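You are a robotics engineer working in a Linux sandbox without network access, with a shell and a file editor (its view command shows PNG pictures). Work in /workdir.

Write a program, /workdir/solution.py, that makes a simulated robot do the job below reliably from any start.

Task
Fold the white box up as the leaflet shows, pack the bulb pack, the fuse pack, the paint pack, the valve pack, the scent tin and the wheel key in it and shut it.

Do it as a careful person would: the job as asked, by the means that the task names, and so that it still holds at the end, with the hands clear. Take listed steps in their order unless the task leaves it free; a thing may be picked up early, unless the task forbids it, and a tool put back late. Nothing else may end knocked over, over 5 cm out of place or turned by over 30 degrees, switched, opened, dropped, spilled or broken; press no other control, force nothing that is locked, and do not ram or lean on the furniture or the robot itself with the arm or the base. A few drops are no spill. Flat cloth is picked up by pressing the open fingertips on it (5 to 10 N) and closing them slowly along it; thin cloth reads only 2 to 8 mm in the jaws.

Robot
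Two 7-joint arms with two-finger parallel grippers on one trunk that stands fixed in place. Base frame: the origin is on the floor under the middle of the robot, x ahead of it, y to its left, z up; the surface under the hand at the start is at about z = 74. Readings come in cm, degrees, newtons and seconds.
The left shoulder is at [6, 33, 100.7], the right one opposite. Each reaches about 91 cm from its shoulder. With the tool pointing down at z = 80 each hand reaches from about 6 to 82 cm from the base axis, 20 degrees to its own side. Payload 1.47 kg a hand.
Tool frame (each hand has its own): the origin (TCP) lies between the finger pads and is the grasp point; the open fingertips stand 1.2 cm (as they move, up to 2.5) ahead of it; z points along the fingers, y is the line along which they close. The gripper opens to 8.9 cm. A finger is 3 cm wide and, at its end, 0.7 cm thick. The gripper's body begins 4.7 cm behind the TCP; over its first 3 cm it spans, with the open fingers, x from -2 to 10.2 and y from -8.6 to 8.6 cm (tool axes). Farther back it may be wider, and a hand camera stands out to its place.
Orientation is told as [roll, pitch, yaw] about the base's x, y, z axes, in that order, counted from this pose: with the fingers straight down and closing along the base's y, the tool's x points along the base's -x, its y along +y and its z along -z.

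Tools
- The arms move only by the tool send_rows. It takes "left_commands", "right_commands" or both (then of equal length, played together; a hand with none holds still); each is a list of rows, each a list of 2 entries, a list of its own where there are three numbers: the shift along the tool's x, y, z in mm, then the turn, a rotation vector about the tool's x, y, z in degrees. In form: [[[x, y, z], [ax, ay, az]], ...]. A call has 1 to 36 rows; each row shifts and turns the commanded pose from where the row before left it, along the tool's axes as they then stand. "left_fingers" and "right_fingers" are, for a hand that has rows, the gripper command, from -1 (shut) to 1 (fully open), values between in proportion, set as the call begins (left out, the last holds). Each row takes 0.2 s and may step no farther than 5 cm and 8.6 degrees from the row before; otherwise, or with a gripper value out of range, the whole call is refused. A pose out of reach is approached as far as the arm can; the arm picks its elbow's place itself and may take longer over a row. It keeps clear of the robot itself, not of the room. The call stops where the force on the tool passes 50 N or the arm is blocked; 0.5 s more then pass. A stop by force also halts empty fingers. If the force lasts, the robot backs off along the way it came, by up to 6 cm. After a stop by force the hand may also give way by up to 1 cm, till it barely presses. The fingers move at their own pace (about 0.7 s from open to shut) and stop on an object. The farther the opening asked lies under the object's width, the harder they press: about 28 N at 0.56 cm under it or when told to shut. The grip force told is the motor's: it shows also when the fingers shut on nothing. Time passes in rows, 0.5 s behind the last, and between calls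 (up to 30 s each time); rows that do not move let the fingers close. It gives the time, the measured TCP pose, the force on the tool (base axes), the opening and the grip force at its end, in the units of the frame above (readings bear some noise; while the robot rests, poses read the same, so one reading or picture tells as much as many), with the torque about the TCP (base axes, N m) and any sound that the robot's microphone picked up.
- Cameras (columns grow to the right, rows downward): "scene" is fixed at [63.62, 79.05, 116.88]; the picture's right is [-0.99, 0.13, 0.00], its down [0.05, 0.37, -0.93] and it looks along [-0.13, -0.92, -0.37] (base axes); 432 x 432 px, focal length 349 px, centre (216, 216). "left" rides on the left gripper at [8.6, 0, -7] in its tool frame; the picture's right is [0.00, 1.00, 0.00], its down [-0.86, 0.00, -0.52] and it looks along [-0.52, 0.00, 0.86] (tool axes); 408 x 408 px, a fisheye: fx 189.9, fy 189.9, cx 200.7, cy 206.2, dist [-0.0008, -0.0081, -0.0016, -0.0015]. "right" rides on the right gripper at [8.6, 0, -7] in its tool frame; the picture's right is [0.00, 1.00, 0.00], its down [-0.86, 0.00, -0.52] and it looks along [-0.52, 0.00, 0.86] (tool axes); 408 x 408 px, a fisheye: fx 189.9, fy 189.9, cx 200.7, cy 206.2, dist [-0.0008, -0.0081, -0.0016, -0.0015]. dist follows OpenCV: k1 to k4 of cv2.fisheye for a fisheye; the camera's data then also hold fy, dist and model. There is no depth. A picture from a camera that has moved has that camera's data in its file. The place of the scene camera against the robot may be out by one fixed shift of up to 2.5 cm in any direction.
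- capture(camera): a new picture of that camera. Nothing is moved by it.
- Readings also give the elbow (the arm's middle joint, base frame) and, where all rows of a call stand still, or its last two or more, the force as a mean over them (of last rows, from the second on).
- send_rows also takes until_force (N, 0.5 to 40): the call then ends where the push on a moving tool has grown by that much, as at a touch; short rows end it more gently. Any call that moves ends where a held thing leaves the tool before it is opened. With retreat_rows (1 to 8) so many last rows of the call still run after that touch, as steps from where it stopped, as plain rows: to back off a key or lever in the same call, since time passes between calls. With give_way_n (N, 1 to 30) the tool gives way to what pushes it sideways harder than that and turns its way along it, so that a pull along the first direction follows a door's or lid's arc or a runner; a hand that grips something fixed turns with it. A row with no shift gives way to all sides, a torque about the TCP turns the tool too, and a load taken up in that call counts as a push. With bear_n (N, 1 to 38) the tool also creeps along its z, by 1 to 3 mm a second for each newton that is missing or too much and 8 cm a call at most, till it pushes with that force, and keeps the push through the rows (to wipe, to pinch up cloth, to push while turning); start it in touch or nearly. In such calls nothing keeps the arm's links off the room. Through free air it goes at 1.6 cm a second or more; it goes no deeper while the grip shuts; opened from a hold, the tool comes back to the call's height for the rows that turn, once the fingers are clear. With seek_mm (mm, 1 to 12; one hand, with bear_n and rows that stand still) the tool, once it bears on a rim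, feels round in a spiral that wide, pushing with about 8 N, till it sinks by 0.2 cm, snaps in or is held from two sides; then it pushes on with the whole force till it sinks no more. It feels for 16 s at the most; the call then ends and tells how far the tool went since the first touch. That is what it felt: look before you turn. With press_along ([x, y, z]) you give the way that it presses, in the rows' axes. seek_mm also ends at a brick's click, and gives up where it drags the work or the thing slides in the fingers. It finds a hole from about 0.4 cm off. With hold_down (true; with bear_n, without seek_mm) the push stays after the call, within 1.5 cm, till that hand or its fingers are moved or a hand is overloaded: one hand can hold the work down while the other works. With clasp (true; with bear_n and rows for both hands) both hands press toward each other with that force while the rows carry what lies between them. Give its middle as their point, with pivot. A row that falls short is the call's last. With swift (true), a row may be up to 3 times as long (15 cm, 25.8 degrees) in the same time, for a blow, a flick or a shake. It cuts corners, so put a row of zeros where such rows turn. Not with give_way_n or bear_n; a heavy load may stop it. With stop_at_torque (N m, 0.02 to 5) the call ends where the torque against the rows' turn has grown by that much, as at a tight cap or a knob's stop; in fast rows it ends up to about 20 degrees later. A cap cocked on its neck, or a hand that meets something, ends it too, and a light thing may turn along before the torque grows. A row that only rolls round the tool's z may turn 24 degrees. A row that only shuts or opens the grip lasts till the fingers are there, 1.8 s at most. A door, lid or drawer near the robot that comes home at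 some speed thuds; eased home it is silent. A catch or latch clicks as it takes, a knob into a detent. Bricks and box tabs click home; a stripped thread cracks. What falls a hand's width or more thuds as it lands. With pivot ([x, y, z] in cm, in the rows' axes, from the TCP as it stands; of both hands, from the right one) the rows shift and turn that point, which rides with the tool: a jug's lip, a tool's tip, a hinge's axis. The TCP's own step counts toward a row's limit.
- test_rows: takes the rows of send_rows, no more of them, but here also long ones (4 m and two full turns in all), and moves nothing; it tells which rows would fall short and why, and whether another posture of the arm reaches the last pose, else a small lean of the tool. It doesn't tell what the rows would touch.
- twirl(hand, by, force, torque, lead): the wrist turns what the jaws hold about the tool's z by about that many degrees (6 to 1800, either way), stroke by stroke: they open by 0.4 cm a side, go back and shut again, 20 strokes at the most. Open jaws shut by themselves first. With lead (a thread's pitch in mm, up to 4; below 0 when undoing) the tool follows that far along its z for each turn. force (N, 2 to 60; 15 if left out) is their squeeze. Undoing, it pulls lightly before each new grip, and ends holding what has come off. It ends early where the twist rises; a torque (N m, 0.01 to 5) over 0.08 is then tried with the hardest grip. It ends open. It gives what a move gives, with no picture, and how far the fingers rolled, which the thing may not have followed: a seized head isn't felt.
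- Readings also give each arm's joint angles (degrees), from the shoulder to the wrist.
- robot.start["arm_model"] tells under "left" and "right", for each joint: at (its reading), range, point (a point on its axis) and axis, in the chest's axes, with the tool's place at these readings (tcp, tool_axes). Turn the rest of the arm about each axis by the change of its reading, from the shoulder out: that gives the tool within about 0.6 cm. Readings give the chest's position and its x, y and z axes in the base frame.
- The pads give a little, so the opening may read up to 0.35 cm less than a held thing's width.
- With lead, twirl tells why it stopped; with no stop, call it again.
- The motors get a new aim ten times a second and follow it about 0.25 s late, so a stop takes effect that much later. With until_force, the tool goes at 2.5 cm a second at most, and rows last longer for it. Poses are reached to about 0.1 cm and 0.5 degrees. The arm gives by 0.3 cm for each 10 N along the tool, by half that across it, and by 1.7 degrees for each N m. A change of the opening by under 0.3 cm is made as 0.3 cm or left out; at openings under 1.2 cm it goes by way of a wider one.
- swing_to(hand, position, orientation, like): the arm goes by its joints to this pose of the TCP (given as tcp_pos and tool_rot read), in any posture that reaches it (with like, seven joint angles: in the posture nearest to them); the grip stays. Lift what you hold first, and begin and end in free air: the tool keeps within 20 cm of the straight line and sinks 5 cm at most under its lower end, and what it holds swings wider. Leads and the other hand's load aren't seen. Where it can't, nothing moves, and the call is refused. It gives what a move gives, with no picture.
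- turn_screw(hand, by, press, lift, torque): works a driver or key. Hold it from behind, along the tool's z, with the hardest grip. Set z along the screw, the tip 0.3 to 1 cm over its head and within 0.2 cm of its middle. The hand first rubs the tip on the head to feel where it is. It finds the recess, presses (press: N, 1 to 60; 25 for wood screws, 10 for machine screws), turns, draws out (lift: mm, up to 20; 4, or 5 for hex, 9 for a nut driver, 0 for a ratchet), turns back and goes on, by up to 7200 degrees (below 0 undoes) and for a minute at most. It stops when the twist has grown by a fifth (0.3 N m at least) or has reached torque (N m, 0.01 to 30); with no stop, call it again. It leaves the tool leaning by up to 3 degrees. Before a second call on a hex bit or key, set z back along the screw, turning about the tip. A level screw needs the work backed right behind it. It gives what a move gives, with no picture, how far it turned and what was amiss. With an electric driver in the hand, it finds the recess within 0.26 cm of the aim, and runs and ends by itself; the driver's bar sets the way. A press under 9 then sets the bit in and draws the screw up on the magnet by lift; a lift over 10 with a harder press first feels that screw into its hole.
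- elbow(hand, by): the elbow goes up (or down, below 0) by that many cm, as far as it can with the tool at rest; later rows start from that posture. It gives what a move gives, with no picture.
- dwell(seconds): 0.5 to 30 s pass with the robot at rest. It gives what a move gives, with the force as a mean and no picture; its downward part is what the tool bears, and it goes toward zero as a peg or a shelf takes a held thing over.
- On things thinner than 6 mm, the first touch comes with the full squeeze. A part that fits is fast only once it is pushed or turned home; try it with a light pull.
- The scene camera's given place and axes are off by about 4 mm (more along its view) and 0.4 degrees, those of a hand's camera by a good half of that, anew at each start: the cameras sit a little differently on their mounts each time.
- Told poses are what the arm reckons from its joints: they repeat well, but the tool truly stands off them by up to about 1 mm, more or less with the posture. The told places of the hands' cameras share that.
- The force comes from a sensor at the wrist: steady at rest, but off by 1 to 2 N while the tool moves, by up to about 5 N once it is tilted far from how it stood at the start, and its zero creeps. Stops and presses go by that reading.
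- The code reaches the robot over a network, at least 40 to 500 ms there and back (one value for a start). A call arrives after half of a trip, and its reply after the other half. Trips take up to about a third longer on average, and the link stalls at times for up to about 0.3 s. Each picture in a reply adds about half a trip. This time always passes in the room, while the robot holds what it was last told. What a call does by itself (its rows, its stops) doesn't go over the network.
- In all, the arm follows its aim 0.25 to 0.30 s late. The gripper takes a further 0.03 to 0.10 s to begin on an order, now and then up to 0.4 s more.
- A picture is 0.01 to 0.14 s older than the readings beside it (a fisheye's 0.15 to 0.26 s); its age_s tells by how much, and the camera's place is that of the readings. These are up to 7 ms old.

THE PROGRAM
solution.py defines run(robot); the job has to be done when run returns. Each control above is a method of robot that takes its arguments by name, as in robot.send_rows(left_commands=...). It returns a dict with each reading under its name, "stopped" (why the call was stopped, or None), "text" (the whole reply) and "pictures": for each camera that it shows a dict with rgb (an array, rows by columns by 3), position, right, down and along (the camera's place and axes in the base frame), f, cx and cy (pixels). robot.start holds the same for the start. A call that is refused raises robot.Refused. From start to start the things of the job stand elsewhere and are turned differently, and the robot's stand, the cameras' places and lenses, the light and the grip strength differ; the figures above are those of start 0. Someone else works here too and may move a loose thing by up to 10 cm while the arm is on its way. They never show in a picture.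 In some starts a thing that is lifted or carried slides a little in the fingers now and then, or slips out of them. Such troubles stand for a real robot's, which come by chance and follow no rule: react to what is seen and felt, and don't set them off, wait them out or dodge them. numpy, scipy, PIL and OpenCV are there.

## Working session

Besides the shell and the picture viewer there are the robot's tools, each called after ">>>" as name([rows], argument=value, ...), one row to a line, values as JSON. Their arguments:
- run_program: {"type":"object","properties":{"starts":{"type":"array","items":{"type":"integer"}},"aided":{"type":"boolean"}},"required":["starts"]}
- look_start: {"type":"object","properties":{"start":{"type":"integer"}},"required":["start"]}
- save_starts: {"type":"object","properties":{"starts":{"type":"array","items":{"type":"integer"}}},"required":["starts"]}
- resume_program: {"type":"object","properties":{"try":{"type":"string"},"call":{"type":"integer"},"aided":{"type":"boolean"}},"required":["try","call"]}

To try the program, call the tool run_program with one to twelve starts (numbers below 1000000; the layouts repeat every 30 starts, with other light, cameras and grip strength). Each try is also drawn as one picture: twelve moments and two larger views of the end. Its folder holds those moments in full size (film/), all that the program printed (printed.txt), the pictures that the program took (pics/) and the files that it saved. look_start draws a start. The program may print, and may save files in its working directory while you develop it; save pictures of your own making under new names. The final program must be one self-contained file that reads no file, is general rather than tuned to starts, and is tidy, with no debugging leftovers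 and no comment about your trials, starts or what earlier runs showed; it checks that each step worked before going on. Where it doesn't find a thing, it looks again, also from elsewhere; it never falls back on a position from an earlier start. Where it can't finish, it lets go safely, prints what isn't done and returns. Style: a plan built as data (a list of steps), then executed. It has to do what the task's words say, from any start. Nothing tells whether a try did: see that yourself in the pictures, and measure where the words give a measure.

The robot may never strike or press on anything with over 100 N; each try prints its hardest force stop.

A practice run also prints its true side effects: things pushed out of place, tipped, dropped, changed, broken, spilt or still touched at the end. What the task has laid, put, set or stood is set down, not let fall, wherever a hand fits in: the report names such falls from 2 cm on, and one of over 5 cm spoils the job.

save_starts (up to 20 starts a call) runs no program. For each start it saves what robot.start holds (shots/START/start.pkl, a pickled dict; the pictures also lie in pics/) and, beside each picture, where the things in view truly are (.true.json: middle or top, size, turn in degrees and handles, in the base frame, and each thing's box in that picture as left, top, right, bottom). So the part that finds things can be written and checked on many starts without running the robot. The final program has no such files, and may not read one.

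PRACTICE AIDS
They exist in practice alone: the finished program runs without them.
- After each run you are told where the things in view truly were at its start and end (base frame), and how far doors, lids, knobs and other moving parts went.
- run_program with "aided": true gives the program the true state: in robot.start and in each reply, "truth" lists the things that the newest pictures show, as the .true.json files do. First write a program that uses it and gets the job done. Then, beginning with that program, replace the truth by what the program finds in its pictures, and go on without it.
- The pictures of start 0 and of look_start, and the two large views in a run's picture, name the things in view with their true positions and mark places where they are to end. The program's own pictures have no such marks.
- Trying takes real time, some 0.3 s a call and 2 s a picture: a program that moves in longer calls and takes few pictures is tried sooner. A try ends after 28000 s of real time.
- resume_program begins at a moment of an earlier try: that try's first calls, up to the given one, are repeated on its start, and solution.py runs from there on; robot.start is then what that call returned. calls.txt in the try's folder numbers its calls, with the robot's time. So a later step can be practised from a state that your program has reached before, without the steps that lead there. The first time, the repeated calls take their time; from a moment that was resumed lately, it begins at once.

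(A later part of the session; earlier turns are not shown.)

```bash
cd /workdir; cat src/f_look.py src/i_plan.py; cat build.py
```

```text
# ---------------------------------------------------------------- looking

CAMERA = (8.6, 0, -7)
ROLLED = dict.fromkeys(('front wall', 'wall top', 'inner wall', 'far side', 'near side', 'far front ear',
                        'near front ear'), 90.0)
READ_TOGETHER = {'front wall': ('front wall', 'wall top'), 'wall top': ('front wall', 'wall top'),
                 'lid': ('back wall', 'lid')}
VIEWS = ((48, 33, 10), (66, 33, 25), (48, 18, 10), (52, 50, 15), (66, 18, 25))     # camera x, |y|, lean


class Job:
    """What is known of the scene so far."""

    def __init__(self, robot):
        self.rig = Rig(robot)
        self.edge = self.box = None
        self.bare = np.zeros(MAP.shape[:2], bool)              # where the table has been seen bare
        self.things = {}                                       # those that lie loose
        self.packed = set()                                    # those that lie in their places in the box
        self.marks = set()                                     # what was felt or heard to be done
        self.held = None                                       # the hand that carries a thing
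        self.missed = []                                       # grips that failed on things in the box
        self.doubts = []                                       # where a hand stood when the box seemed moved

    def clear_height(self):
        """A height of the TCP at which the fingers pass over everything."""
        return max(self.box.top() if self.box else 0, 8) + 6

    def boxed(self, point, margin=0.0):
        return 'locked' in self.marks and self.box.encloses(point, margin)

    def on_table(self, point):
        outline = cv2.convexHull(np.int32(np.argwhere(self.bare)[:, ::-1]))
        return (point[0] > self.edge and not self.boxed(point)
                and cv2.pointPolygonTest(outline, tuple(cells(point)), False) >= 0)

    def note_bare(self, shots):
        for shot in shots:
            bare = np.uint8(shot.from_above()[0] & (MAP[..., 0] > self.edge))
            count, labels = cv2.connectedComponents(cv2.morphologyEx(bare, cv2.MORPH_OPEN, np.ones((3, 3), np.uint8)))
            self.bare |= (labels > 0) & (np.bincount(labels.ravel())[labels] > 1500)

    def find_boxed(self, shots, name):
        return find_thing([shot for shot in shots if self.boxed(shot.eye, -1.5)], name, self.boxed, self.edge, self.box)

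    def note_things(self, shots, names):
        """Look for these things on the table and in the box; the key last, since dark faces of others resemble it."""
        found = {}
        for name in names:
            known = {**self.things, **{other: in_place(self.box, other) for other in self.packed}, **found}
            others = [solid(thing) for other, thing in known.items() if other != name and name == 'wheel key']

            def loose(point):
                return self.on_table(point) and all(distance_to(other, point) > 1.1 for other in others)

            thing = find_thing(shots, name, loose, self.edge) or self.find_boxed(shots, name)
            if thing:
                found[name] = thing
        self.things.update(found)
        return found


def camera_pose(point, rot):
    return vec(*point) - rot @ vec(*CAMERA), rot


def locate_box(job, shots, turns):
    """Search the whole table for the box as it is folded now."""
    prior = job.box or Box(0, 0, 90)
    fits = [fit_box(shots, search_box(shot, prior, turns, job.edge), reaches=(8, 4, 2)) for shot in shots]
    return max(fits, key=partial(agreement, shots))


def survey(job, attempt=0):
    """Look the table over from more and more places till the box and the loose things are found."""
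    rig, shots = job.rig, box_views(job, 15 * attempt) if 'locked' in job.marks else []
    wanted = [name for name in KINDS if name not in job.packed]
    job.things = {}
    rig.untwist(*SIGN)
    for number, (x, y, lean) in enumerate(VIEWS):
        rot = tool(0, 180, lean)
        poses = {hand: camera_pose((x, sign * (y + 4 * attempt), TABLE + 38), rot) for hand, sign in SIGN.items()}
        rig.move({hand: rig.over(hand, pose, job.clear_height()) for hand, pose in poses.items()}, gap=0, still=2)
        new = [rig.shot(hand) for hand in SIGN]
        shots += new
        job.edge = job.edge or table_edge(new)
        if job.edge is None:
            continue
        job.note_bare(new)
        if job.box is None:
            box = locate_box(job, new, np.arange(0, 360, 5))
            job.box = box if agreement(new, box) > 0.55 else None
        if number and len(job.note_things(shots, wanted)) == len(wanted) and job.box:
            return


def surveyed(job, attempt=0):
    return job.box is not None and len(job.things) + len(job.packed) == len(KINDS)


def box_views(job, camera=0, spread=0, close=None):
    """Pictures from over the front and over the lid, or from close on both sides of a line across the box."""
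    rig, box = job.rig, job.box
    front = (3, -2 - spread, 24) if 'locked' in job.marks else (4, -13 - spread, 33)
    eyes = (front, (4, 27 + spread, 33)) if close is None else ((3, close - 11, 25), (3, close + 14, 25))
    poses = {box.fore: box.at(eyes[0], tool(camera), CAMERA), box.rear: box.at(eyes[1], tool(-camera), CAMERA)}
    rig.move({hand: rig.over(hand, pose, job.clear_height()) for hand, pose in poses.items()}, gap=0, still=2)
    shots = [rig.shot(hand) for hand in poses]
    rig.untwist(*SIGN)
    return shots


def measure_box(shots, box, names):
    box = fit_box(shots, box, reaches=(10, 5, 3))
    for name in names:
        box = read_folds(shots, box, READ_TOGETHER.get(name, (name,)))
    bent = [name for name in NAMES if box.folds[name] > 8 and not (name in ROLLED and box.folds['inner wall'])]
    return fit_box(shots, box, bent, reaches=(4, 2, 2))


def look(job, folds=(), close=None):
    """Measure where the box is and read the named folds; from more places, if one seems short of its angle."""
    folds, shots = dict(folds), []
    for view in ((0, 0, close), (25, 4), (-25, 0)):
        new = box_views(job, *view)
        box = measure_box(new, job.box, folds)
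        if agreement(new, box) < 0.55:
            other = measure_box(new, locate_box(job, new, np.arange(-48, 49, 4)), folds)
            box = max(box, other, key=partial(agreement, new))
        if job.box.folds['inner wall']:        # the edges of the double wall are easily taken for each other
            starts = (Box(*box.world((0, v, 0))[:2], box.lid, job.box.folds) for v in (-0.8, 0.8))
            box = max(box, *(measure_box(new, start, folds) for start in starts), key=partial(agreement, new))
        if agreement(new, box) > 0.4:
            shots = [shot for shot in shots if agreement([shot], box) > 0.4] + new
            moved = norm(box.centre - job.box.centre)
            job.box = measure_box(shots, box, folds) if len(shots) > 2 else box
            if moved < 5 and job.box.folded(folds):
                break
    if not shots:
        raise Trouble('the box is not to be made out')
    return shots


def confirm(job, hand):
    """Make sure, with the hands where they are, that nobody has moved the box since it was measured."""
    here = job.rig.pose(hand)[0]
    if any(norm(here - place) < 0.6 for place in job.doubts):              # a full look has cleared that doubt
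        return
    shots = [job.rig.shot(camera) for camera in SIGN]
    box = fit_box(shots, job.box, reaches=(8, 4, 2))
    if agreement(shots, box) < 0.4 or norm(box.centre - job.box.centre) > 1.3 or abs(box.lid - job.box.lid) > 2.5:
        job.doubts.append(here)
        raise Trouble('the box seems to have been moved')


def calibrate(job, attempt):
    """Find how the cameras sit on their mounts, from views of the flat blank with the wrists turned."""
    shots = box_views(job, 110, 8) + box_views(job)
    job.box = fit_box(shots, job.box, mounts=job.rig.mounts, reaches=(6, 3, 2, 2))
    if agreement(shots, job.box) > 0.6:
        job.marks.add('calibrated')
        edge = table_edge(shots[2:])
        job.edge = edge if edge and abs(edge - job.edge) < 1 else job.edge
    else:
        job.rig.mounts = {hand: np.zeros(6) for hand in SIGN}


# ---------------------------------------------------------------- the plan

Step = namedtuple('Step', 'what act observe done needs tries', defaults=[(), TRIES])


def folding(what, act, folds, needs=(), close=None, **settings):
    """A step that is done when the cameras see each named fold at its angle or more."""
    return Step(what, partial(act, **settings), partial(look, folds=folds, close=close),
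                lambda job, attempt: job.box.folded(folds, slack=max(0, 2 * attempt - 2)), needs)


def packing():
    """A step for each thing; each needs those before it to be still in their places."""
    steps = []
    for name in KINDS:
        steps.append(Step(f'pack the {name}', partial(pack, name=name), partial(take_stock, name=name),
                          partial(stowed, name=name), [*steps, PULL, FIND], tries=7))
    return steps


def stowed(job, attempt, name):
    return name in job.packed or name + ' left' in job.marks


def marked(mark):
    return lambda job, attempt: mark in job.marks


def restock(job):
    if not surveyed(job):
        survey(job)


def starting(name, **settings):
    """A step that opens a far crease a little. That is too little to be seen; the fold that follows shows it."""
    return Step(f'start the {name}', partial(start_far_panel, name=name, **settings), look,
                lambda job, attempt: name + ' started' in job.marks or job.box.folds[name] > 55, [ALIGN])


def look_at_front(job):
    """The front wall stays upright only when the inner wall is wedged behind it."""
    job.box = job.box.moved(folds={'inner wall': 0})
    shots = look(job, {'front wall': 0})
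    if job.box.folds['front wall'] > 80:
        job.box = fit_box(shots, job.box.moved(folds=ROLLED), reaches=(4, 2, 2))


def look_at_lid(job):
    """From above, the open box has much the same edges as the shut one; but it shows what is in it."""
    shots = look(job, {'lid': SHUT})
    if sum(job.find_boxed(shots, name) is not None for name in KINDS) > 2 or agreement(shots, job.box) < 0.6:
        job.box = read_folds(shots, job.box, READ_TOGETHER['lid'], steepest=70)


SHUT = 86
FIND = Step('find the box and the things', survey, lambda job: None, surveyed)
ALIGN = Step("lay the blank along the table's edge", align, look, aligned, tries=8)
PULL = Step('pull the box onto the table', pull_onto_table, look, on_the_table)
START_SIDE = starting('far side', clamp='fore', lifter='rear', v=(-1, 3), width=WALL, reach=14.95, top=50)
START_WING = starting('far wing', clamp='rear', lifter='fore', v=(22, 20), width=TUCK, reach=13.6, top=54)
START_BACK = folding('start the back wall', start_back_wall, {'back wall': 13}, [ALIGN])
RAISE_BACK = folding('raise the back wall', raise_back_wall, {'back wall': 34}, [START_BACK])
PACKING = packing()
PLAN = [
    FIND,
    Step('make room for the folding', make_room, restock, room_made, tries=8),
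    Step('true up the cameras', calibrate, lambda job: None, marked('calibrated'), [ALIGN]),
    folding('fold the far side up', fold_far_panel, {'far side': 70}, [START_SIDE], name='far side', holder='rear',
            pin=(-1, 1, tool(60, 120, 20), 25), v=0, width=WALL, top=140, limit=10, seconds=20),
    folding('fold the near side up', fold_near_panel, {'near side': 70}, [ALIGN], name='near side',
            pin=(2, -1, tool(0, -70, 20), 25), v=2, width=WALL, top=140, limit=10, seconds=20),
    folding('turn the back ears in', fold_ears, {'far back ear': 70, 'near back ear': 70},
            close=EAR, which='back', least=70, top=145, seconds=5),
    folding('turn the front ears in', fold_ears, {'far front ear': 62, 'near front ear': 62},
            close=-EAR, which='front', least=62, top=140, seconds=2),
    folding('crease the top of the front wall', crease_wall_top, {'wall top': 42}, [ALIGN]),
    folding('raise the front wall', raise_front_wall, {'front wall': 35}, [ALIGN]),
    Step('roll the front wall over the ears', roll_front_wall, look_at_front,
         lambda job, attempt: job.box.folds['inner wall'] > 80),
    Step('lock the front wall', lock_front_wall, look, marked('locked')),
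    folding('fold the far wing in', fold_far_panel, {'far wing': 84}, [START_WING], name='far wing', holder='fore',
            pin=(-1, 21, tool(-60, -120, 20), 28), v=21.5, width=TUCK, top=153, limit=16, seconds=12),
    folding('fold the near wing in', fold_near_panel, {'near wing': 84}, [ALIGN], name='near wing',
            pin=(1, 21, tool(0, -80, 25), 28), v=23, width=TUCK, top=153, limit=16, seconds=12),
    folding('fold the flap in', fold_flap, {'flap': 40}, [ALIGN]),
    RAISE_BACK,
    PULL,
    *PACKING,
    Step('shut the lid', shut_lid, look_at_lid, lambda job, attempt: job.box.folded({'lid': SHUT}),
         [*PACKING, PULL, RAISE_BACK]),
]


def recover(job):
    """After a mishap: take what is held back as far as it goes, set it down and bring both hands clear."""
    rig, hand = job.rig, job.held
    if hand:
        (origin, _), *way = rig.trail[hand]
        with suppress(Trouble):
            carry(job, *way[::-1])
        if job.held:
            set_down(job, raised(rig.aim[hand], origin[2] - rig.aim[hand][0][2]), anyhow=True)
    for hand in sorted(SIGN, key=rig.pressing):
        rig.back_out(hand, job.clear_height())


def withdraw(job):
    for hand in SIGN:
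        with suppress(Trouble):
            job.rig.rest(hand)


def goes_through(job, step, stage, *arguments):
    """Run one stage of a step, and recover if it meets with trouble."""
    job.rig.trail.update({hand: [] for hand in SIGN if hand != job.held})
    try:
        stage(job, *arguments)
        return True
    except Trouble as trouble:
        print(f'While trying to {step.what}: {trouble}.')
    with suppress(Trouble):
        recover(job)
    return False


def carry_out(job, step):
    """Do a step till it is seen to be done. Returns whether it is."""
    for attempt in range(step.tries):
        if step.done(job, attempt):
            return True
        if not all(carry_out(job, needed) for needed in step.needs):
            return False
        goes_through(job, step, step.act, attempt)
        if not any(goes_through(job, step, step.observe) for _ in range(2)):
            return False
    return step.done(job, step.tries)


def run(robot):
    job, steps = Job(robot), list(PLAN)
    withdraw(job)
    while steps and carry_out(job, steps[0]):
        del steps[0]
    withdraw(job)
    undone = '; '.join(step.what for step in steps)
    print(f'Not done: {undone}.' if undone else 'The box is folded, packed and shut.')

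"""python build.py [final | stop=N | run=DIR step=N]"""
import sys,glob,pickle,base64
A=dict(a.split('=') if '=' in a else (a,1) for a in sys.argv[1:])
s=''.join(open(f).read() for f in sorted(glob.glob('/workdir/src/*.py')))
if 'final' not in A:
    R=None
    if 'run' in A:
        d=glob.glob('/workdir/runs/'+A['run']+'*')[0]; st=pickle.load(open(d+'/dev.pkl','rb'))['states'][int(A['step'])]
        if 'call' in A:
            l=[l for l in pickle.load(open(d+'/dev.pkl','rb'))['looks'] if l['call']==int(A['call'])][0]; st.update(box=l['after'],call=l['call'])
        R=base64.b64encode(pickle.dumps(st)).decode(); print('resume',d.split('/')[-1],'call',st['call'])
    s+=open('/workdir/dev_tail.py').read()+f"\nRESUME={R!r}\nSTOP={A.get('stop')}\n"
    if 'extra' in A: s+=open(A['extra']).read()
open('/workdir/solution.py','w').write(s); exec(s,{'__name__':'x'})
```

```bash
cd /workdir; cat src/h_pack.py src/d_things.py
```

```text
# ---------------------------------------------------------------- carrying the things

LOW, CARRY, OVER_WALL = 1.3, 4.3, 6.8          # heights of a carried thing's underside
LANE, BEFORE, BEHIND = 17, -15, 33             # a thing is carried round the box at this a and these v
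HEADROOM = 4.3                                 # under the shut lid
# Fingers, links and body of a hand: where each begins along z, its span along x, its width beyond the gap.
HAND_PARTS = ((REACH, -1.5, 1.5, 1.4), (-3, -2, 2, 3), (-4.7, -4, 10.2, 4.2))
Grip = namedtuple('Grip', 'hand camera lean spot width opening cost')      # spot: the thing's foot, in tool axes


def holding(grip, foot, camera=None):
    """The hand's pose when the gripped thing stands on this point."""
    camera = grip.camera if camera is None else camera
    rot = tool(camera, camera + 180, grip.lean)
    return foot - rot @ grip.spot, rot


def room_for_hand(points, pose, gap):
    """How far some points stay from a hand that comes down to this pose."""
    x, y, z = ((points - pose[0]) @ pose[1]).T
    return np.min([np.max([z - front, back - x, x - ahead, np.abs(y) - gap / 2 - width], 0)
                   for front, back, ahead, width in HAND_PARTS], initial=10)


def best_grip(job, thing, turns):
    """The most upright grip that the arm reaches and the neighbours leave room for, or None."""
    hand = 'left' if thing.foot[1] > 0 else 'right'
    out = bearing(thing.foot - shoulder(hand))
    if job.boxed(thing.foot):                  # the camera has to keep away from the lid
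        hand, out = job.box.fore, -45 * job.box.side
    others = [solid(other) for other in job.things.values() if other.name != thing.name]
    others += [solid(in_place(job.box, name)) for name in job.packed]
    rim = job.box.rim()
    rim, grips = rim[rim[:, 2] > TABLE + 1], []
    angles = range(0, 180, 15) if KINDS[thing.name].round else turns
    for angle, lean, play in product(angles, range(0, 46, 5), (2.4, 1.1)):
        camera, width = out + wrap(thing.yaw + angle - out, 180), thing.size[0 if angle == 90 else 1]
        rot = tool(camera, camera + 180, lean)
        pads = np.interp(thing.size[2], (2.1, 2.7, 4, 9), (0.6, 1.2, 1.2, 6)) + 1.48 * sin(lean) + 0.8 * cos(lean)
        spot, opening = vec(0, 0, tip_ahead(width) - 0.8) - pads * rot[2], min(width + play, 8.88)
        pose = thing.foot - rot @ spot, rot
        fingers = [thing.foot + heading(camera) * x + heading(camera + 90) * y * (opening / 2 + 1.2)
                   for x in (-1.5, 0, 1.5) for y in (-1, 1)]
        room = min(1.5, room_for_hand(rim, pose, opening), *(distance_to(*pair) for pair in product(others, fingers)))
        misses = sum(name == thing.name and abs(wrap(camera - tried, 180)) < 20 for name, tried in job.missed)
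        cost = lean + 20 * (1.5 - room) + 10 * (play < 2) + 25 * misses + abs(camera - out) / 15
        if width < 7.5 and slack(hand, pose) > 1.5:
            grips.append(Grip(hand, camera, lean, spot, width, opening, cost))
    return min(grips, key=lambda grip: grip.cost, default=None)


def sight(job, name, turns):
    """Look at a thing from close above till it is seen where it was expected."""
    rig = job.rig
    for aside in (0, 5, -5, 0):
        thing = job.things[name]
        grip = best_grip(job, thing, turns)
        if grip is None:
            raise Trouble(f'the {name} is out of reach')
        idle = next(hand for hand in SIGN if hand != grip.hand)
        view = camera_pose(thing.foot + Z * 20 + heading(grip.camera + 90) * aside, holding(grip, thing.foot)[1])
        if min(distance_to(job.box.rim(), point) for point in (view[0], thing.foot)) < 9:
            view = raised(view, max(0, job.box.top() - 7.5))
        rig.untwist(grip.hand)
        approach(job, idle, (vec(42, 42 * SIGN[idle], TABLE + 27), tool()))
        approach(job, grip.hand, within_reach(grip.hand, view), gap=grip.opening, still=2)
        seen = job.note_things([rig.shot(grip.hand)], [name]).get(name)
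        if seen and norm(seen.foot - thing.foot) < 2.5 and seen.size == thing.size:
            fitted = best_grip(job, seen, turns)
            if fitted and fitted.hand == grip.hand:
                return fitted, seen
    del job.things[name]
    raise Trouble(f'the {name} is not where it was')


def carry_height(job, thing, goal):
    """The key topples and rolls away if it falls, so it is kept low unless something lies in its way."""
    passed = [distance_to(vec(thing.foot, goal), other.foot) for other in job.things.values() if other is not thing]
    return LOW if thing.name == 'wheel key' and min(passed, default=99) > 9 else CARRY


def pick_up(job, grip, thing, height):
    """Grip a thing and lift it to a height."""
    rig, hand = job.rig, grip.hand
    above = holding(grip, thing.foot + Z * (OVER_WALL if job.boxed(thing.foot) else min(thing.size[2], 4) + 1))
    rig.go(hand, *rig.over(hand, above, rig.aim[hand][0][2] - TABLE), gap=grip.opening)
    if job.boxed(thing.foot):
        job.missed.append((thing.name, grip.camera))
    if not rig.go(hand, holding(grip, thing.foot), touch=4):
        if not job.boxed(thing.foot) or rig.pose(hand)[0][2] - tip_ahead(grip.opening) > TABLE + 3.3:
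            raise Trouble(f'the fingers met something at the {thing.name}')
        rig.go(hand, raised(rig.pose(hand), 0.2))              # it may lie on top of another
    for gap in np.arange(grip.width - 0.45, min(thing.size) - 0.9, -0.4):
        rig.go(hand, gap=gap, still=5)
        if rig.gripping(hand, 6):
            break
    widest = max(thing.size) if thing.name == 'wheel key' else grip.width      # it may lie on its side
    if not rig.gripping(hand, 6) or rig.gap(hand) > widest + 0.9:
        rig.go(hand, gap=grip.opening, still=3)
        raise Trouble(f'the {thing.name} is not in the grip')
    job.held, job.missed, rig.trail[hand] = hand, [], [rig.aim[hand]]
    del job.things[thing.name]
    carry(job, raised(rig.aim[hand], height))


def let_go(job):
    rig, hand = job.rig, job.held
    job.held, rig.trail[hand] = None, []
    rig.go(hand, gap=rig.gap(hand) + 1.0, still=3)


def carry(job, *way, step=3, touch=None):
    """Move the held thing. Returns False if a touch ended the move."""
    rig, hand = job.rig, job.held
    arrived = rig.go(hand, *(within_reach(hand, pose) for pose in way), step=step, touch=touch)
    if not rig.gripping(hand):
        let_go(job)
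        raise Trouble('a thing slipped out of the fingers')
    return arrived


def set_down(job, pose, anyhow=False):
    """Lower the held thing till it stands, and let go of it."""
    rig, hand = job.rig, job.held
    if carry(job, raised(pose, 1.2), touch=3):
        carry(job, raised(pose, -0.6), step=0.25, touch=2.5)
    if rig.pose(hand)[0][2] - pose[0][2] > 1.5 and not anyhow:
        raise Trouble('the place for a thing is not free')
    let_go(job)
    rig.lift_off(hand, by=9)


def work_zone(job):
    """Outlines of the room that the blank sweeps on its way to the edge, and that the folding takes."""
    box, goal = job.box, work_place(job)
    shift, swivel = goal.centre - box.centre, wrap(goal.lid - box.lid)
    swept = [corners for t in (0, 0.5, 1) for corners in box.moved(*shift[:2] * t, swivel * t).corners()]
    return [np.vstack(swept), goal.world([(a, v, 0) for a in (-15, 18) for v in (-27, 41)])]


def in_the_way(job):
    zone = work_zone(job)
    return [name for name, thing in job.things.items()
            if min(distance_to(outline, point) for outline in zone for point in solid(thing)) < 1.2]


def free_place(job, thing, hand):
    """A bare place in easy reach, near the thing and clear of the work and of the other things."""
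    def room(free):
        return cv2.distanceTransform(np.uint8(free), cv2.DIST_L2, 5) * CELL - np.hypot(*thing.size[:2]) / 2

    def outside(outlines):
        free = np.ones(MAP.shape[:2], np.uint8)
        for points in outlines:
            cv2.fillPoly(free, [cv2.convexHull(np.int32(np.round(cells(points))))], 0)
        return free

    others = [solid(other) for other in job.things.values() if other is not thing]
    stretch = np.linalg.norm((MAP - shoulder(hand))[..., :2], axis=-1)
    sideways = MAP[..., 1] * SIGN[hand] - (30 if thing.size[2] > HEADROOM else 12)
    margin = np.min([room(job.bare | (outside([solid(thing)]) == 0)) - 2, room(outside(work_zone(job))) - 2.5,
                     room(outside(others)) - 4, 66 - stretch, stretch - 25, sideways, np.zeros_like(stretch)], 0)
    return MAP.reshape(-1, 3)[np.argmax(20 * margin - np.linalg.norm(MAP - thing.foot, axis=-1))]


def move_aside(job, name):
    """Move a thing to a free place on the table. One that stands on end or on its rim is laid down there."""
    box, (grip, thing) = job.box, sight(job, name, (0, 90))
    foot, v = free_place(job, thing, grip.hand), box.local(thing.foot)[1]
    camera, height, way = bearing(foot - shoulder(grip.hand)), carry_height(job, thing, foot), []
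    if job.boxed(thing.foot):
        way += [((LANE, min(v, 3), OVER_WALL), grip.camera)]
    if box.top() > 2 and any(distance_to(box.rim(), point) < 5 for point in np.linspace(thing.foot, foot, 12)):
        way += [((LANE, end.clip(BEFORE, BEHIND), height), 0) for end in (v, box.local(foot)[1])]
    pick_up(job, grip, thing, OVER_WALL if job.boxed(thing.foot) else height)
    carry(job, *(holding(grip, box.world(point), turned) for point, turned in way),
          holding(grip, foot + Z * height, camera))
    point, rot = holding(grip, foot, camera)
    if thing.size[2] > HEADROOM:
        thing = thing._replace(size=KINDS[name].size)
        point, rot = holding(grip._replace(lean=grip.lean + 55), foot + Z * 1.3, camera)
    elif name == 'scent tin' and job.rig.gap(grip.hand) < 4:
        rot = rot @ spin(X * 40 * SIGN[grip.hand])
    carry(job, (point + Z * min(height, 3), rot))
    set_down(job, (point, rot))
    job.things[name] = thing._replace(foot=foot, yaw=thing.yaw + camera - grip.camera)


def make_room(job, attempt):
    for name in in_the_way(job):
        move_aside(job, name)


def room_made(job, attempt):
    return surveyed(job) and not in_the_way(job)


def handy(job, name):
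    """Whether a thing can go into the box as it lies."""
    thing = job.things[name]
    grip = best_grip(job, thing, PLACES[name][2:])
    return grip and grip.lean == 0 and grip.cost < 32 and thing.size[2] < HEADROOM and not job.boxed(thing.foot)


def put_in(job, grip, thing):
    """Carry a thing low to the box, round the raised lid if need be, and set it in its place."""
    box, place = job.box, PLACES[thing.name][:2]
    (a, v, _), camera, height = box.local(thing.foot), box.lid + 180, carry_height(job, thing, box.centre)
    if v > BEFORE:
        way = [((LANE, v.clip(3, BEHIND), height), 0), ((LANE, 3, height), 0), ((LANE, 3, OVER_WALL), camera)]
    else:
        way = [((a.clip(3, 12), BEFORE, z), camera) for z in (height, OVER_WALL)]
    pick_up(job, grip, thing, height)
    carry(job, *(holding(grip, box.world(point), turned) for point, turned in way + [((*place, OVER_WALL), camera)]))
    set_down(job, holding(grip, box.world((*place, CARD)), camera))
    job.packed.add(thing.name)


def slide_free(job, name):
    """Slide a thing that has fallen into the box under a fingertip, to where the fingers get round it."""
    rig, box, thing = job.rig, job.box, job.things[name]
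    others = [solid(in_place(box, other)) for other in job.packed]

    def cost(shift):
        slid = thing._replace(foot=thing.foot + shift)
        grip, points = best_grip(job, slid, (0, 90)), solid(slid)
        free = all(distance_to(*pair) > -0.3 for pair in product(others, points)) and box.encloses(points).all()
        return (grip.cost if grip and free else 200) + 3 * norm(shift)

    shift = min((heading(angle) * length for length in (0, 2, 4) for angle in range(0, 360, 45)), key=cost)
    if norm(shift) > 0:
        hand, rot = box.fore, tool()
        approach(job, hand, (thing.foot + Z * 12, rot), gap=0, still=1)
        zero = rig.force(hand)
        if not rig.go(hand, (thing.foot + Z * 4, rot), touch=3):
            rig.bear(hand, 6, zero)
            rig.go(hand, (rig.aim[hand][0] + shift * 1.15, rot), step=0.5)
            job.things[name] = thing._replace(foot=thing.foot + shift)
        rig.lift_off(hand)


def pack(job, attempt, name):
    """Put a thing in. One that lies amiss in the box is taken out first; if it can't be, it is left there."""
    if job.boxed(job.things[name].foot):
        if attempt > 4:
            return job.marks.add(name + ' left')
        slide_free(job, name)
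        return move_aside(job, name)
    for _ in range(3):
        if handy(job, name):
            grip, thing = sight(job, name, PLACES[name][2:])
            if handy(job, name):
                return put_in(job, grip, thing)
        move_aside(job, name)


def take_stock(job, name):
    """See whether a thing lies well, and has knocked no other aside. If it isn't seen, what was felt counts."""
    shots, felt = look(job, {'back wall': 30}), name in job.packed
    job.packed.discard(name)
    job.things.pop(name, None)
    if name not in job.note_things(shots, [name]):
        survey(job)
    if felt and lies_well(job.box, job.things.get(name, in_place(job.box, name))):
        job.things.pop(name, None)
        job.packed.add(name)
    if not any(job.boxed(thing.foot) for thing in job.things.values()):
        seen = [job.find_boxed(shots, other) for other in job.packed - {name}]
        job.things.update({thing.name: thing for thing in seen if thing and not lies_well(job.box, thing)})
        job.packed -= set(job.things)


# ---------------------------------------------------------------- finding the things to pack

def black_metal(shot):
    core = (shot.bright < -0.5) & (np.hypot(shot.red + 0.2, shot.blue - 0.33) < 0.22)
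    return (cv2.dilate(np.uint8(core), np.ones((3, 3), np.uint8)) > 0) & (shot.blue < 0.55) & (shot.red > -0.42)


def black_on_card(red, blue, bright):
    """Shadows on the card are as dark as the metal, but warmer."""
    return (bright < -0.6) & (blue - red > 0.03) & (np.hypot(red, blue) < 0.2)


def tinted(low, high, least):
    """A test for a range of hues of some strength, on a picture's tones as they stand beside the card's."""
    def test(red, blue, bright):
        hue = np.degrees(np.arctan2(blue, red))
        return (np.hypot(red, blue) > least) & (hue > low) & (hue < high)

    return test


Kind = namedtuple('Kind', 'size round on_card on_wood share', defaults=[0.17])     # share: of it that shows its colour
KINDS = {
    'bulb pack': Kind((6.2, 3.8, 3.4), False, tinted(-70, -25, 0.32),
                      lambda s: (s.red > 0.22) & (s.blue < -0.55 * s.red - 0.1)),
    'fuse pack': Kind((5.2, 4.0, 2.0), False, tinted(-175, -120, 0.08), lambda s: (s.red < -0.42) & (s.blue < 0.25)),
    'paint pack': Kind((8.4, 2.7, 2.7), False, tinted(-18, 25, 0.22),
                       lambda s: (s.red > 0.33) & (s.blue > -0.3 * s.red)),
    'valve pack': Kind((7.0, 3.6, 2.2), False, tinted(95, 145, 0.18), lambda s: (s.blue > 0.56) & (s.red < -0.3)),
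    'scent tin': Kind((5.2, 5.2, 2.7), True, tinted(-105, -73, 0.3), lambda s: (np.abs(s.red + 0.1) < 0.25)
                      & (s.bright > -0.2) & (s.red + 0.55 * s.blue < -0.16) & (s.blue < 0.1)),
    'wheel key': Kind((2.8, 2.8, 3.6), True, black_on_card, black_metal, 0.6),
}
# Each thing's place in the box (a, v), and how its length is turned from v. The jaws close along a.
PLACES = {'bulb pack': (5.5, -2.5, 0), 'fuse pack': (-1.2, 4.4, 90), 'paint pack': (-6.65, -1.5, 0),
          'valve pack': (-1.0, -2.2, 0), 'scent tin': (5.4, 3.9, 0), 'wheel key': (-6.65, 5.0, 0)}
Thing = namedtuple('Thing', 'name foot yaw size merit')        # size: along yaw, across it, upright
CIRCLE = np.array([heading(angle)[:2] for angle in range(0, 360, 20)])


def solid(thing):
    """Points whose hull is the thing."""
    if KINDS[thing.name].round:
        rings = ((0.5, 0), (0.5, 0.6), (0.4, 1)) if thing.name == 'wheel key' else ((0.5, 0), (0.5, 1))
        points = [(*(radius * way), z) for radius, z in rings for way in CIRCLE]
    else:
        points = [(x, y, z) for x in (-0.5, 0.5) for y in (-0.5, 0.5) for z in (0, 1)]
    return thing.foot + (np.array(points) * thing.size) @ spin(Z * thing.yaw).T


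def in_place(box, name):
    a, v, angle = PLACES[name]
    return Thing(name, box.world((a, v, CARD)), box.lid + angle, KINDS[name].size, 1)


def lies_well(box, thing):
    """Whether a thing lies near its place, and leaves the flap and the wings room to go down inside the walls."""
    a, v, _ = box.local(solid(thing)).T
    return norm(thing.foot - in_place(box, thing.name).foot) < 2.5 and np.abs(a).max() < 9.3 and v.min() > -6.5


def stances(name):
    """The sizes with which a thing can lie on the table, the usual one first."""
    a, b, c = KINDS[name].size
    return [(a, b, c)] if KINDS[name].round else list(dict.fromkeys([(a, b, c), (a, c, b), (b, c, a)]))


def depth_in(shot, thing, pixels):
    """How far each pixel lies inside the thing's silhouette."""
    hull = cv2.convexHull(np.float32(shot.project(solid(thing))))[:, 0]
    inward = unit((np.roll(hull, -1, 0) - hull)[:, ::-1] * (-1, 1))
    return (pixels @ inward.T - np.sum(hull * inward, 1)).min(1)


def wide_parts(mask, radius):
    """The parts of a mask that a disc of this radius reaches while it stays inside."""
    cores = cv2.distanceTransform(np.uint8(mask), cv2.DIST_L2, 5) > radius
    return cv2.distanceTransform(np.uint8(~cores), cv2.DIST_L2, 5) < 1.3 * radius


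def fit_thing(shot, name, own, known, seed, boxed):
    """The pose near a pixel in which the thing's silhouette covers its own colour and no bare wood."""
    length, _, height = KINDS[name].size
    floor = TABLE + boxed * CARD
    place = shot.on_plane(seed, floor + height / 2)
    scale = shot.focal[0] / norm(place - shot.eye)
    near = known & (np.hypot(*(np.indices(own.shape) - seed[::-1, None, None])) < (length + 1.5) * scale)
    card = wide_parts(~shot.wood & (shot.bright > 0.1), 3.2 * scale)[near]     # too wide to be a pack's label
    pixels, own, bright = np.argwhere(near)[:, ::-1], own[near], shot.bright[near]
    wood = shot.wood[near] & ~own & (not boxed)
    if wood.any():
        wood &= bright < np.percentile(bright[wood], 80) + 0.22
    evidence = own - 0.04 if boxed else np.select([own, wood, card, bright > -0.6], [1.0, -0.8, 0.0, 0.7], 0.2)
    clear = 1.0 * ~own if boxed else np.select([own, wood, bright > 0.25], [0.0, 1.0, 0.7], 0.0)

    def thing_at(p, size):
        return Thing(name, vec(p[0], p[1], floor), 20 * p[2], size, 0)

    def cost(p, size):
        return -evidence @ np.clip(depth_in(shot, thing_at(p, size), pixels) / 3 + 0.7, 0, 1)

    starts = [vec(place[0] + dx, place[1] + dy, yaw) for dx in (-1.5, 0, 1.5) for dy in (-1.5, 0, 1.5)
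              for yaw in ((0,) if KINDS[name].round else np.arange(0, 9, 1.5))]
    fits = []
    for rank, size in enumerate(stances(name)):
        start = min(starts, key=lambda p: cost(p, size))
        best = minimize(cost, start, (size,), 'Nelder-Mead', options={
            'initial_simplex': start + 0.7 * np.eye(4, 3), 'xatol': 0.02, 'fatol': 1, 'maxfev': 120})
        fits.append((best.fun * (0.88 if rank else 1), thing_at(best.x, size)))
    thing = min(fits, key=lambda fit: fit[0])[1]
    depth = depth_in(shot, thing, pixels)
    inside, around = depth > 0.5, (depth < -2) & (depth > -3 - 0.4 * scale)
    area = cv2.contourArea(cv2.convexHull(np.float32(shot.project(solid(thing)))))
    if inside.sum() < 0.5 * area or not around.any() or shot.usable[near][inside].mean() < 0.95:
        return None
    coloured = min(1, own[inside].mean() / KINDS[name].share)
    return thing._replace(merit=(1 - wood[inside].mean()) ** 2 * clear[around].mean() * coloured)


def find_thing(shots, name, allowed, edge, box=None):
    """The best match for the named thing on the table, or else in a box, at a place that allowed(point) accepts."""
    found = []
    for shot in shots:
        grid = np.moveaxis(np.indices(shot.usable.shape)[::-1], 0, -1)
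        if box:
            known = shot.usable > 0
            inside = known & box.encloses(shot.on_plane(grid, TABLE + 3), -0.7)
            own = inside & KINDS[name].on_card(*(t - np.median(t[inside]) for t in (shot.red, shot.blue, shot.bright)))
        else:
            known = shot.on_plane(grid, TABLE)[..., 0] > edge + 0.4
            own = KINDS[name].on_wood(shot) & (shot.usable > 0) & known
        count, labels = cv2.connectedComponents(cv2.dilate(np.uint8(own), np.ones((7, 7), np.uint8)))
        for label in range(1, count):
            pixels = np.argwhere((labels == label) & own)[:, ::-1]
            place = shot.on_plane(pixels.mean(0), TABLE + 2)
            sight = shot.eye - place
            area = len(pixels) * (norm(sight) / shot.focal[0]) ** 2
            if 1.2 < area < 70 and sight[2] > 0.62 * norm(sight) and allowed(place):
                found.append(fit_thing(shot, name, own, known, pixels.mean(0), box is not None))
    found = [thing for thing in found if thing and thing.merit > 0.55 and allowed(thing.foot)]
    return max(found, key=lambda thing: thing.merit, default=None)


def distance_to(points, place):
    """How far a place lies outside the hull of some points, seen from above; below 0 inside."""
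    return -cv2.pointPolygonTest(cv2.convexHull(np.float32(points[:, :2])), (float(place[0]), float(place[1])), True)
```

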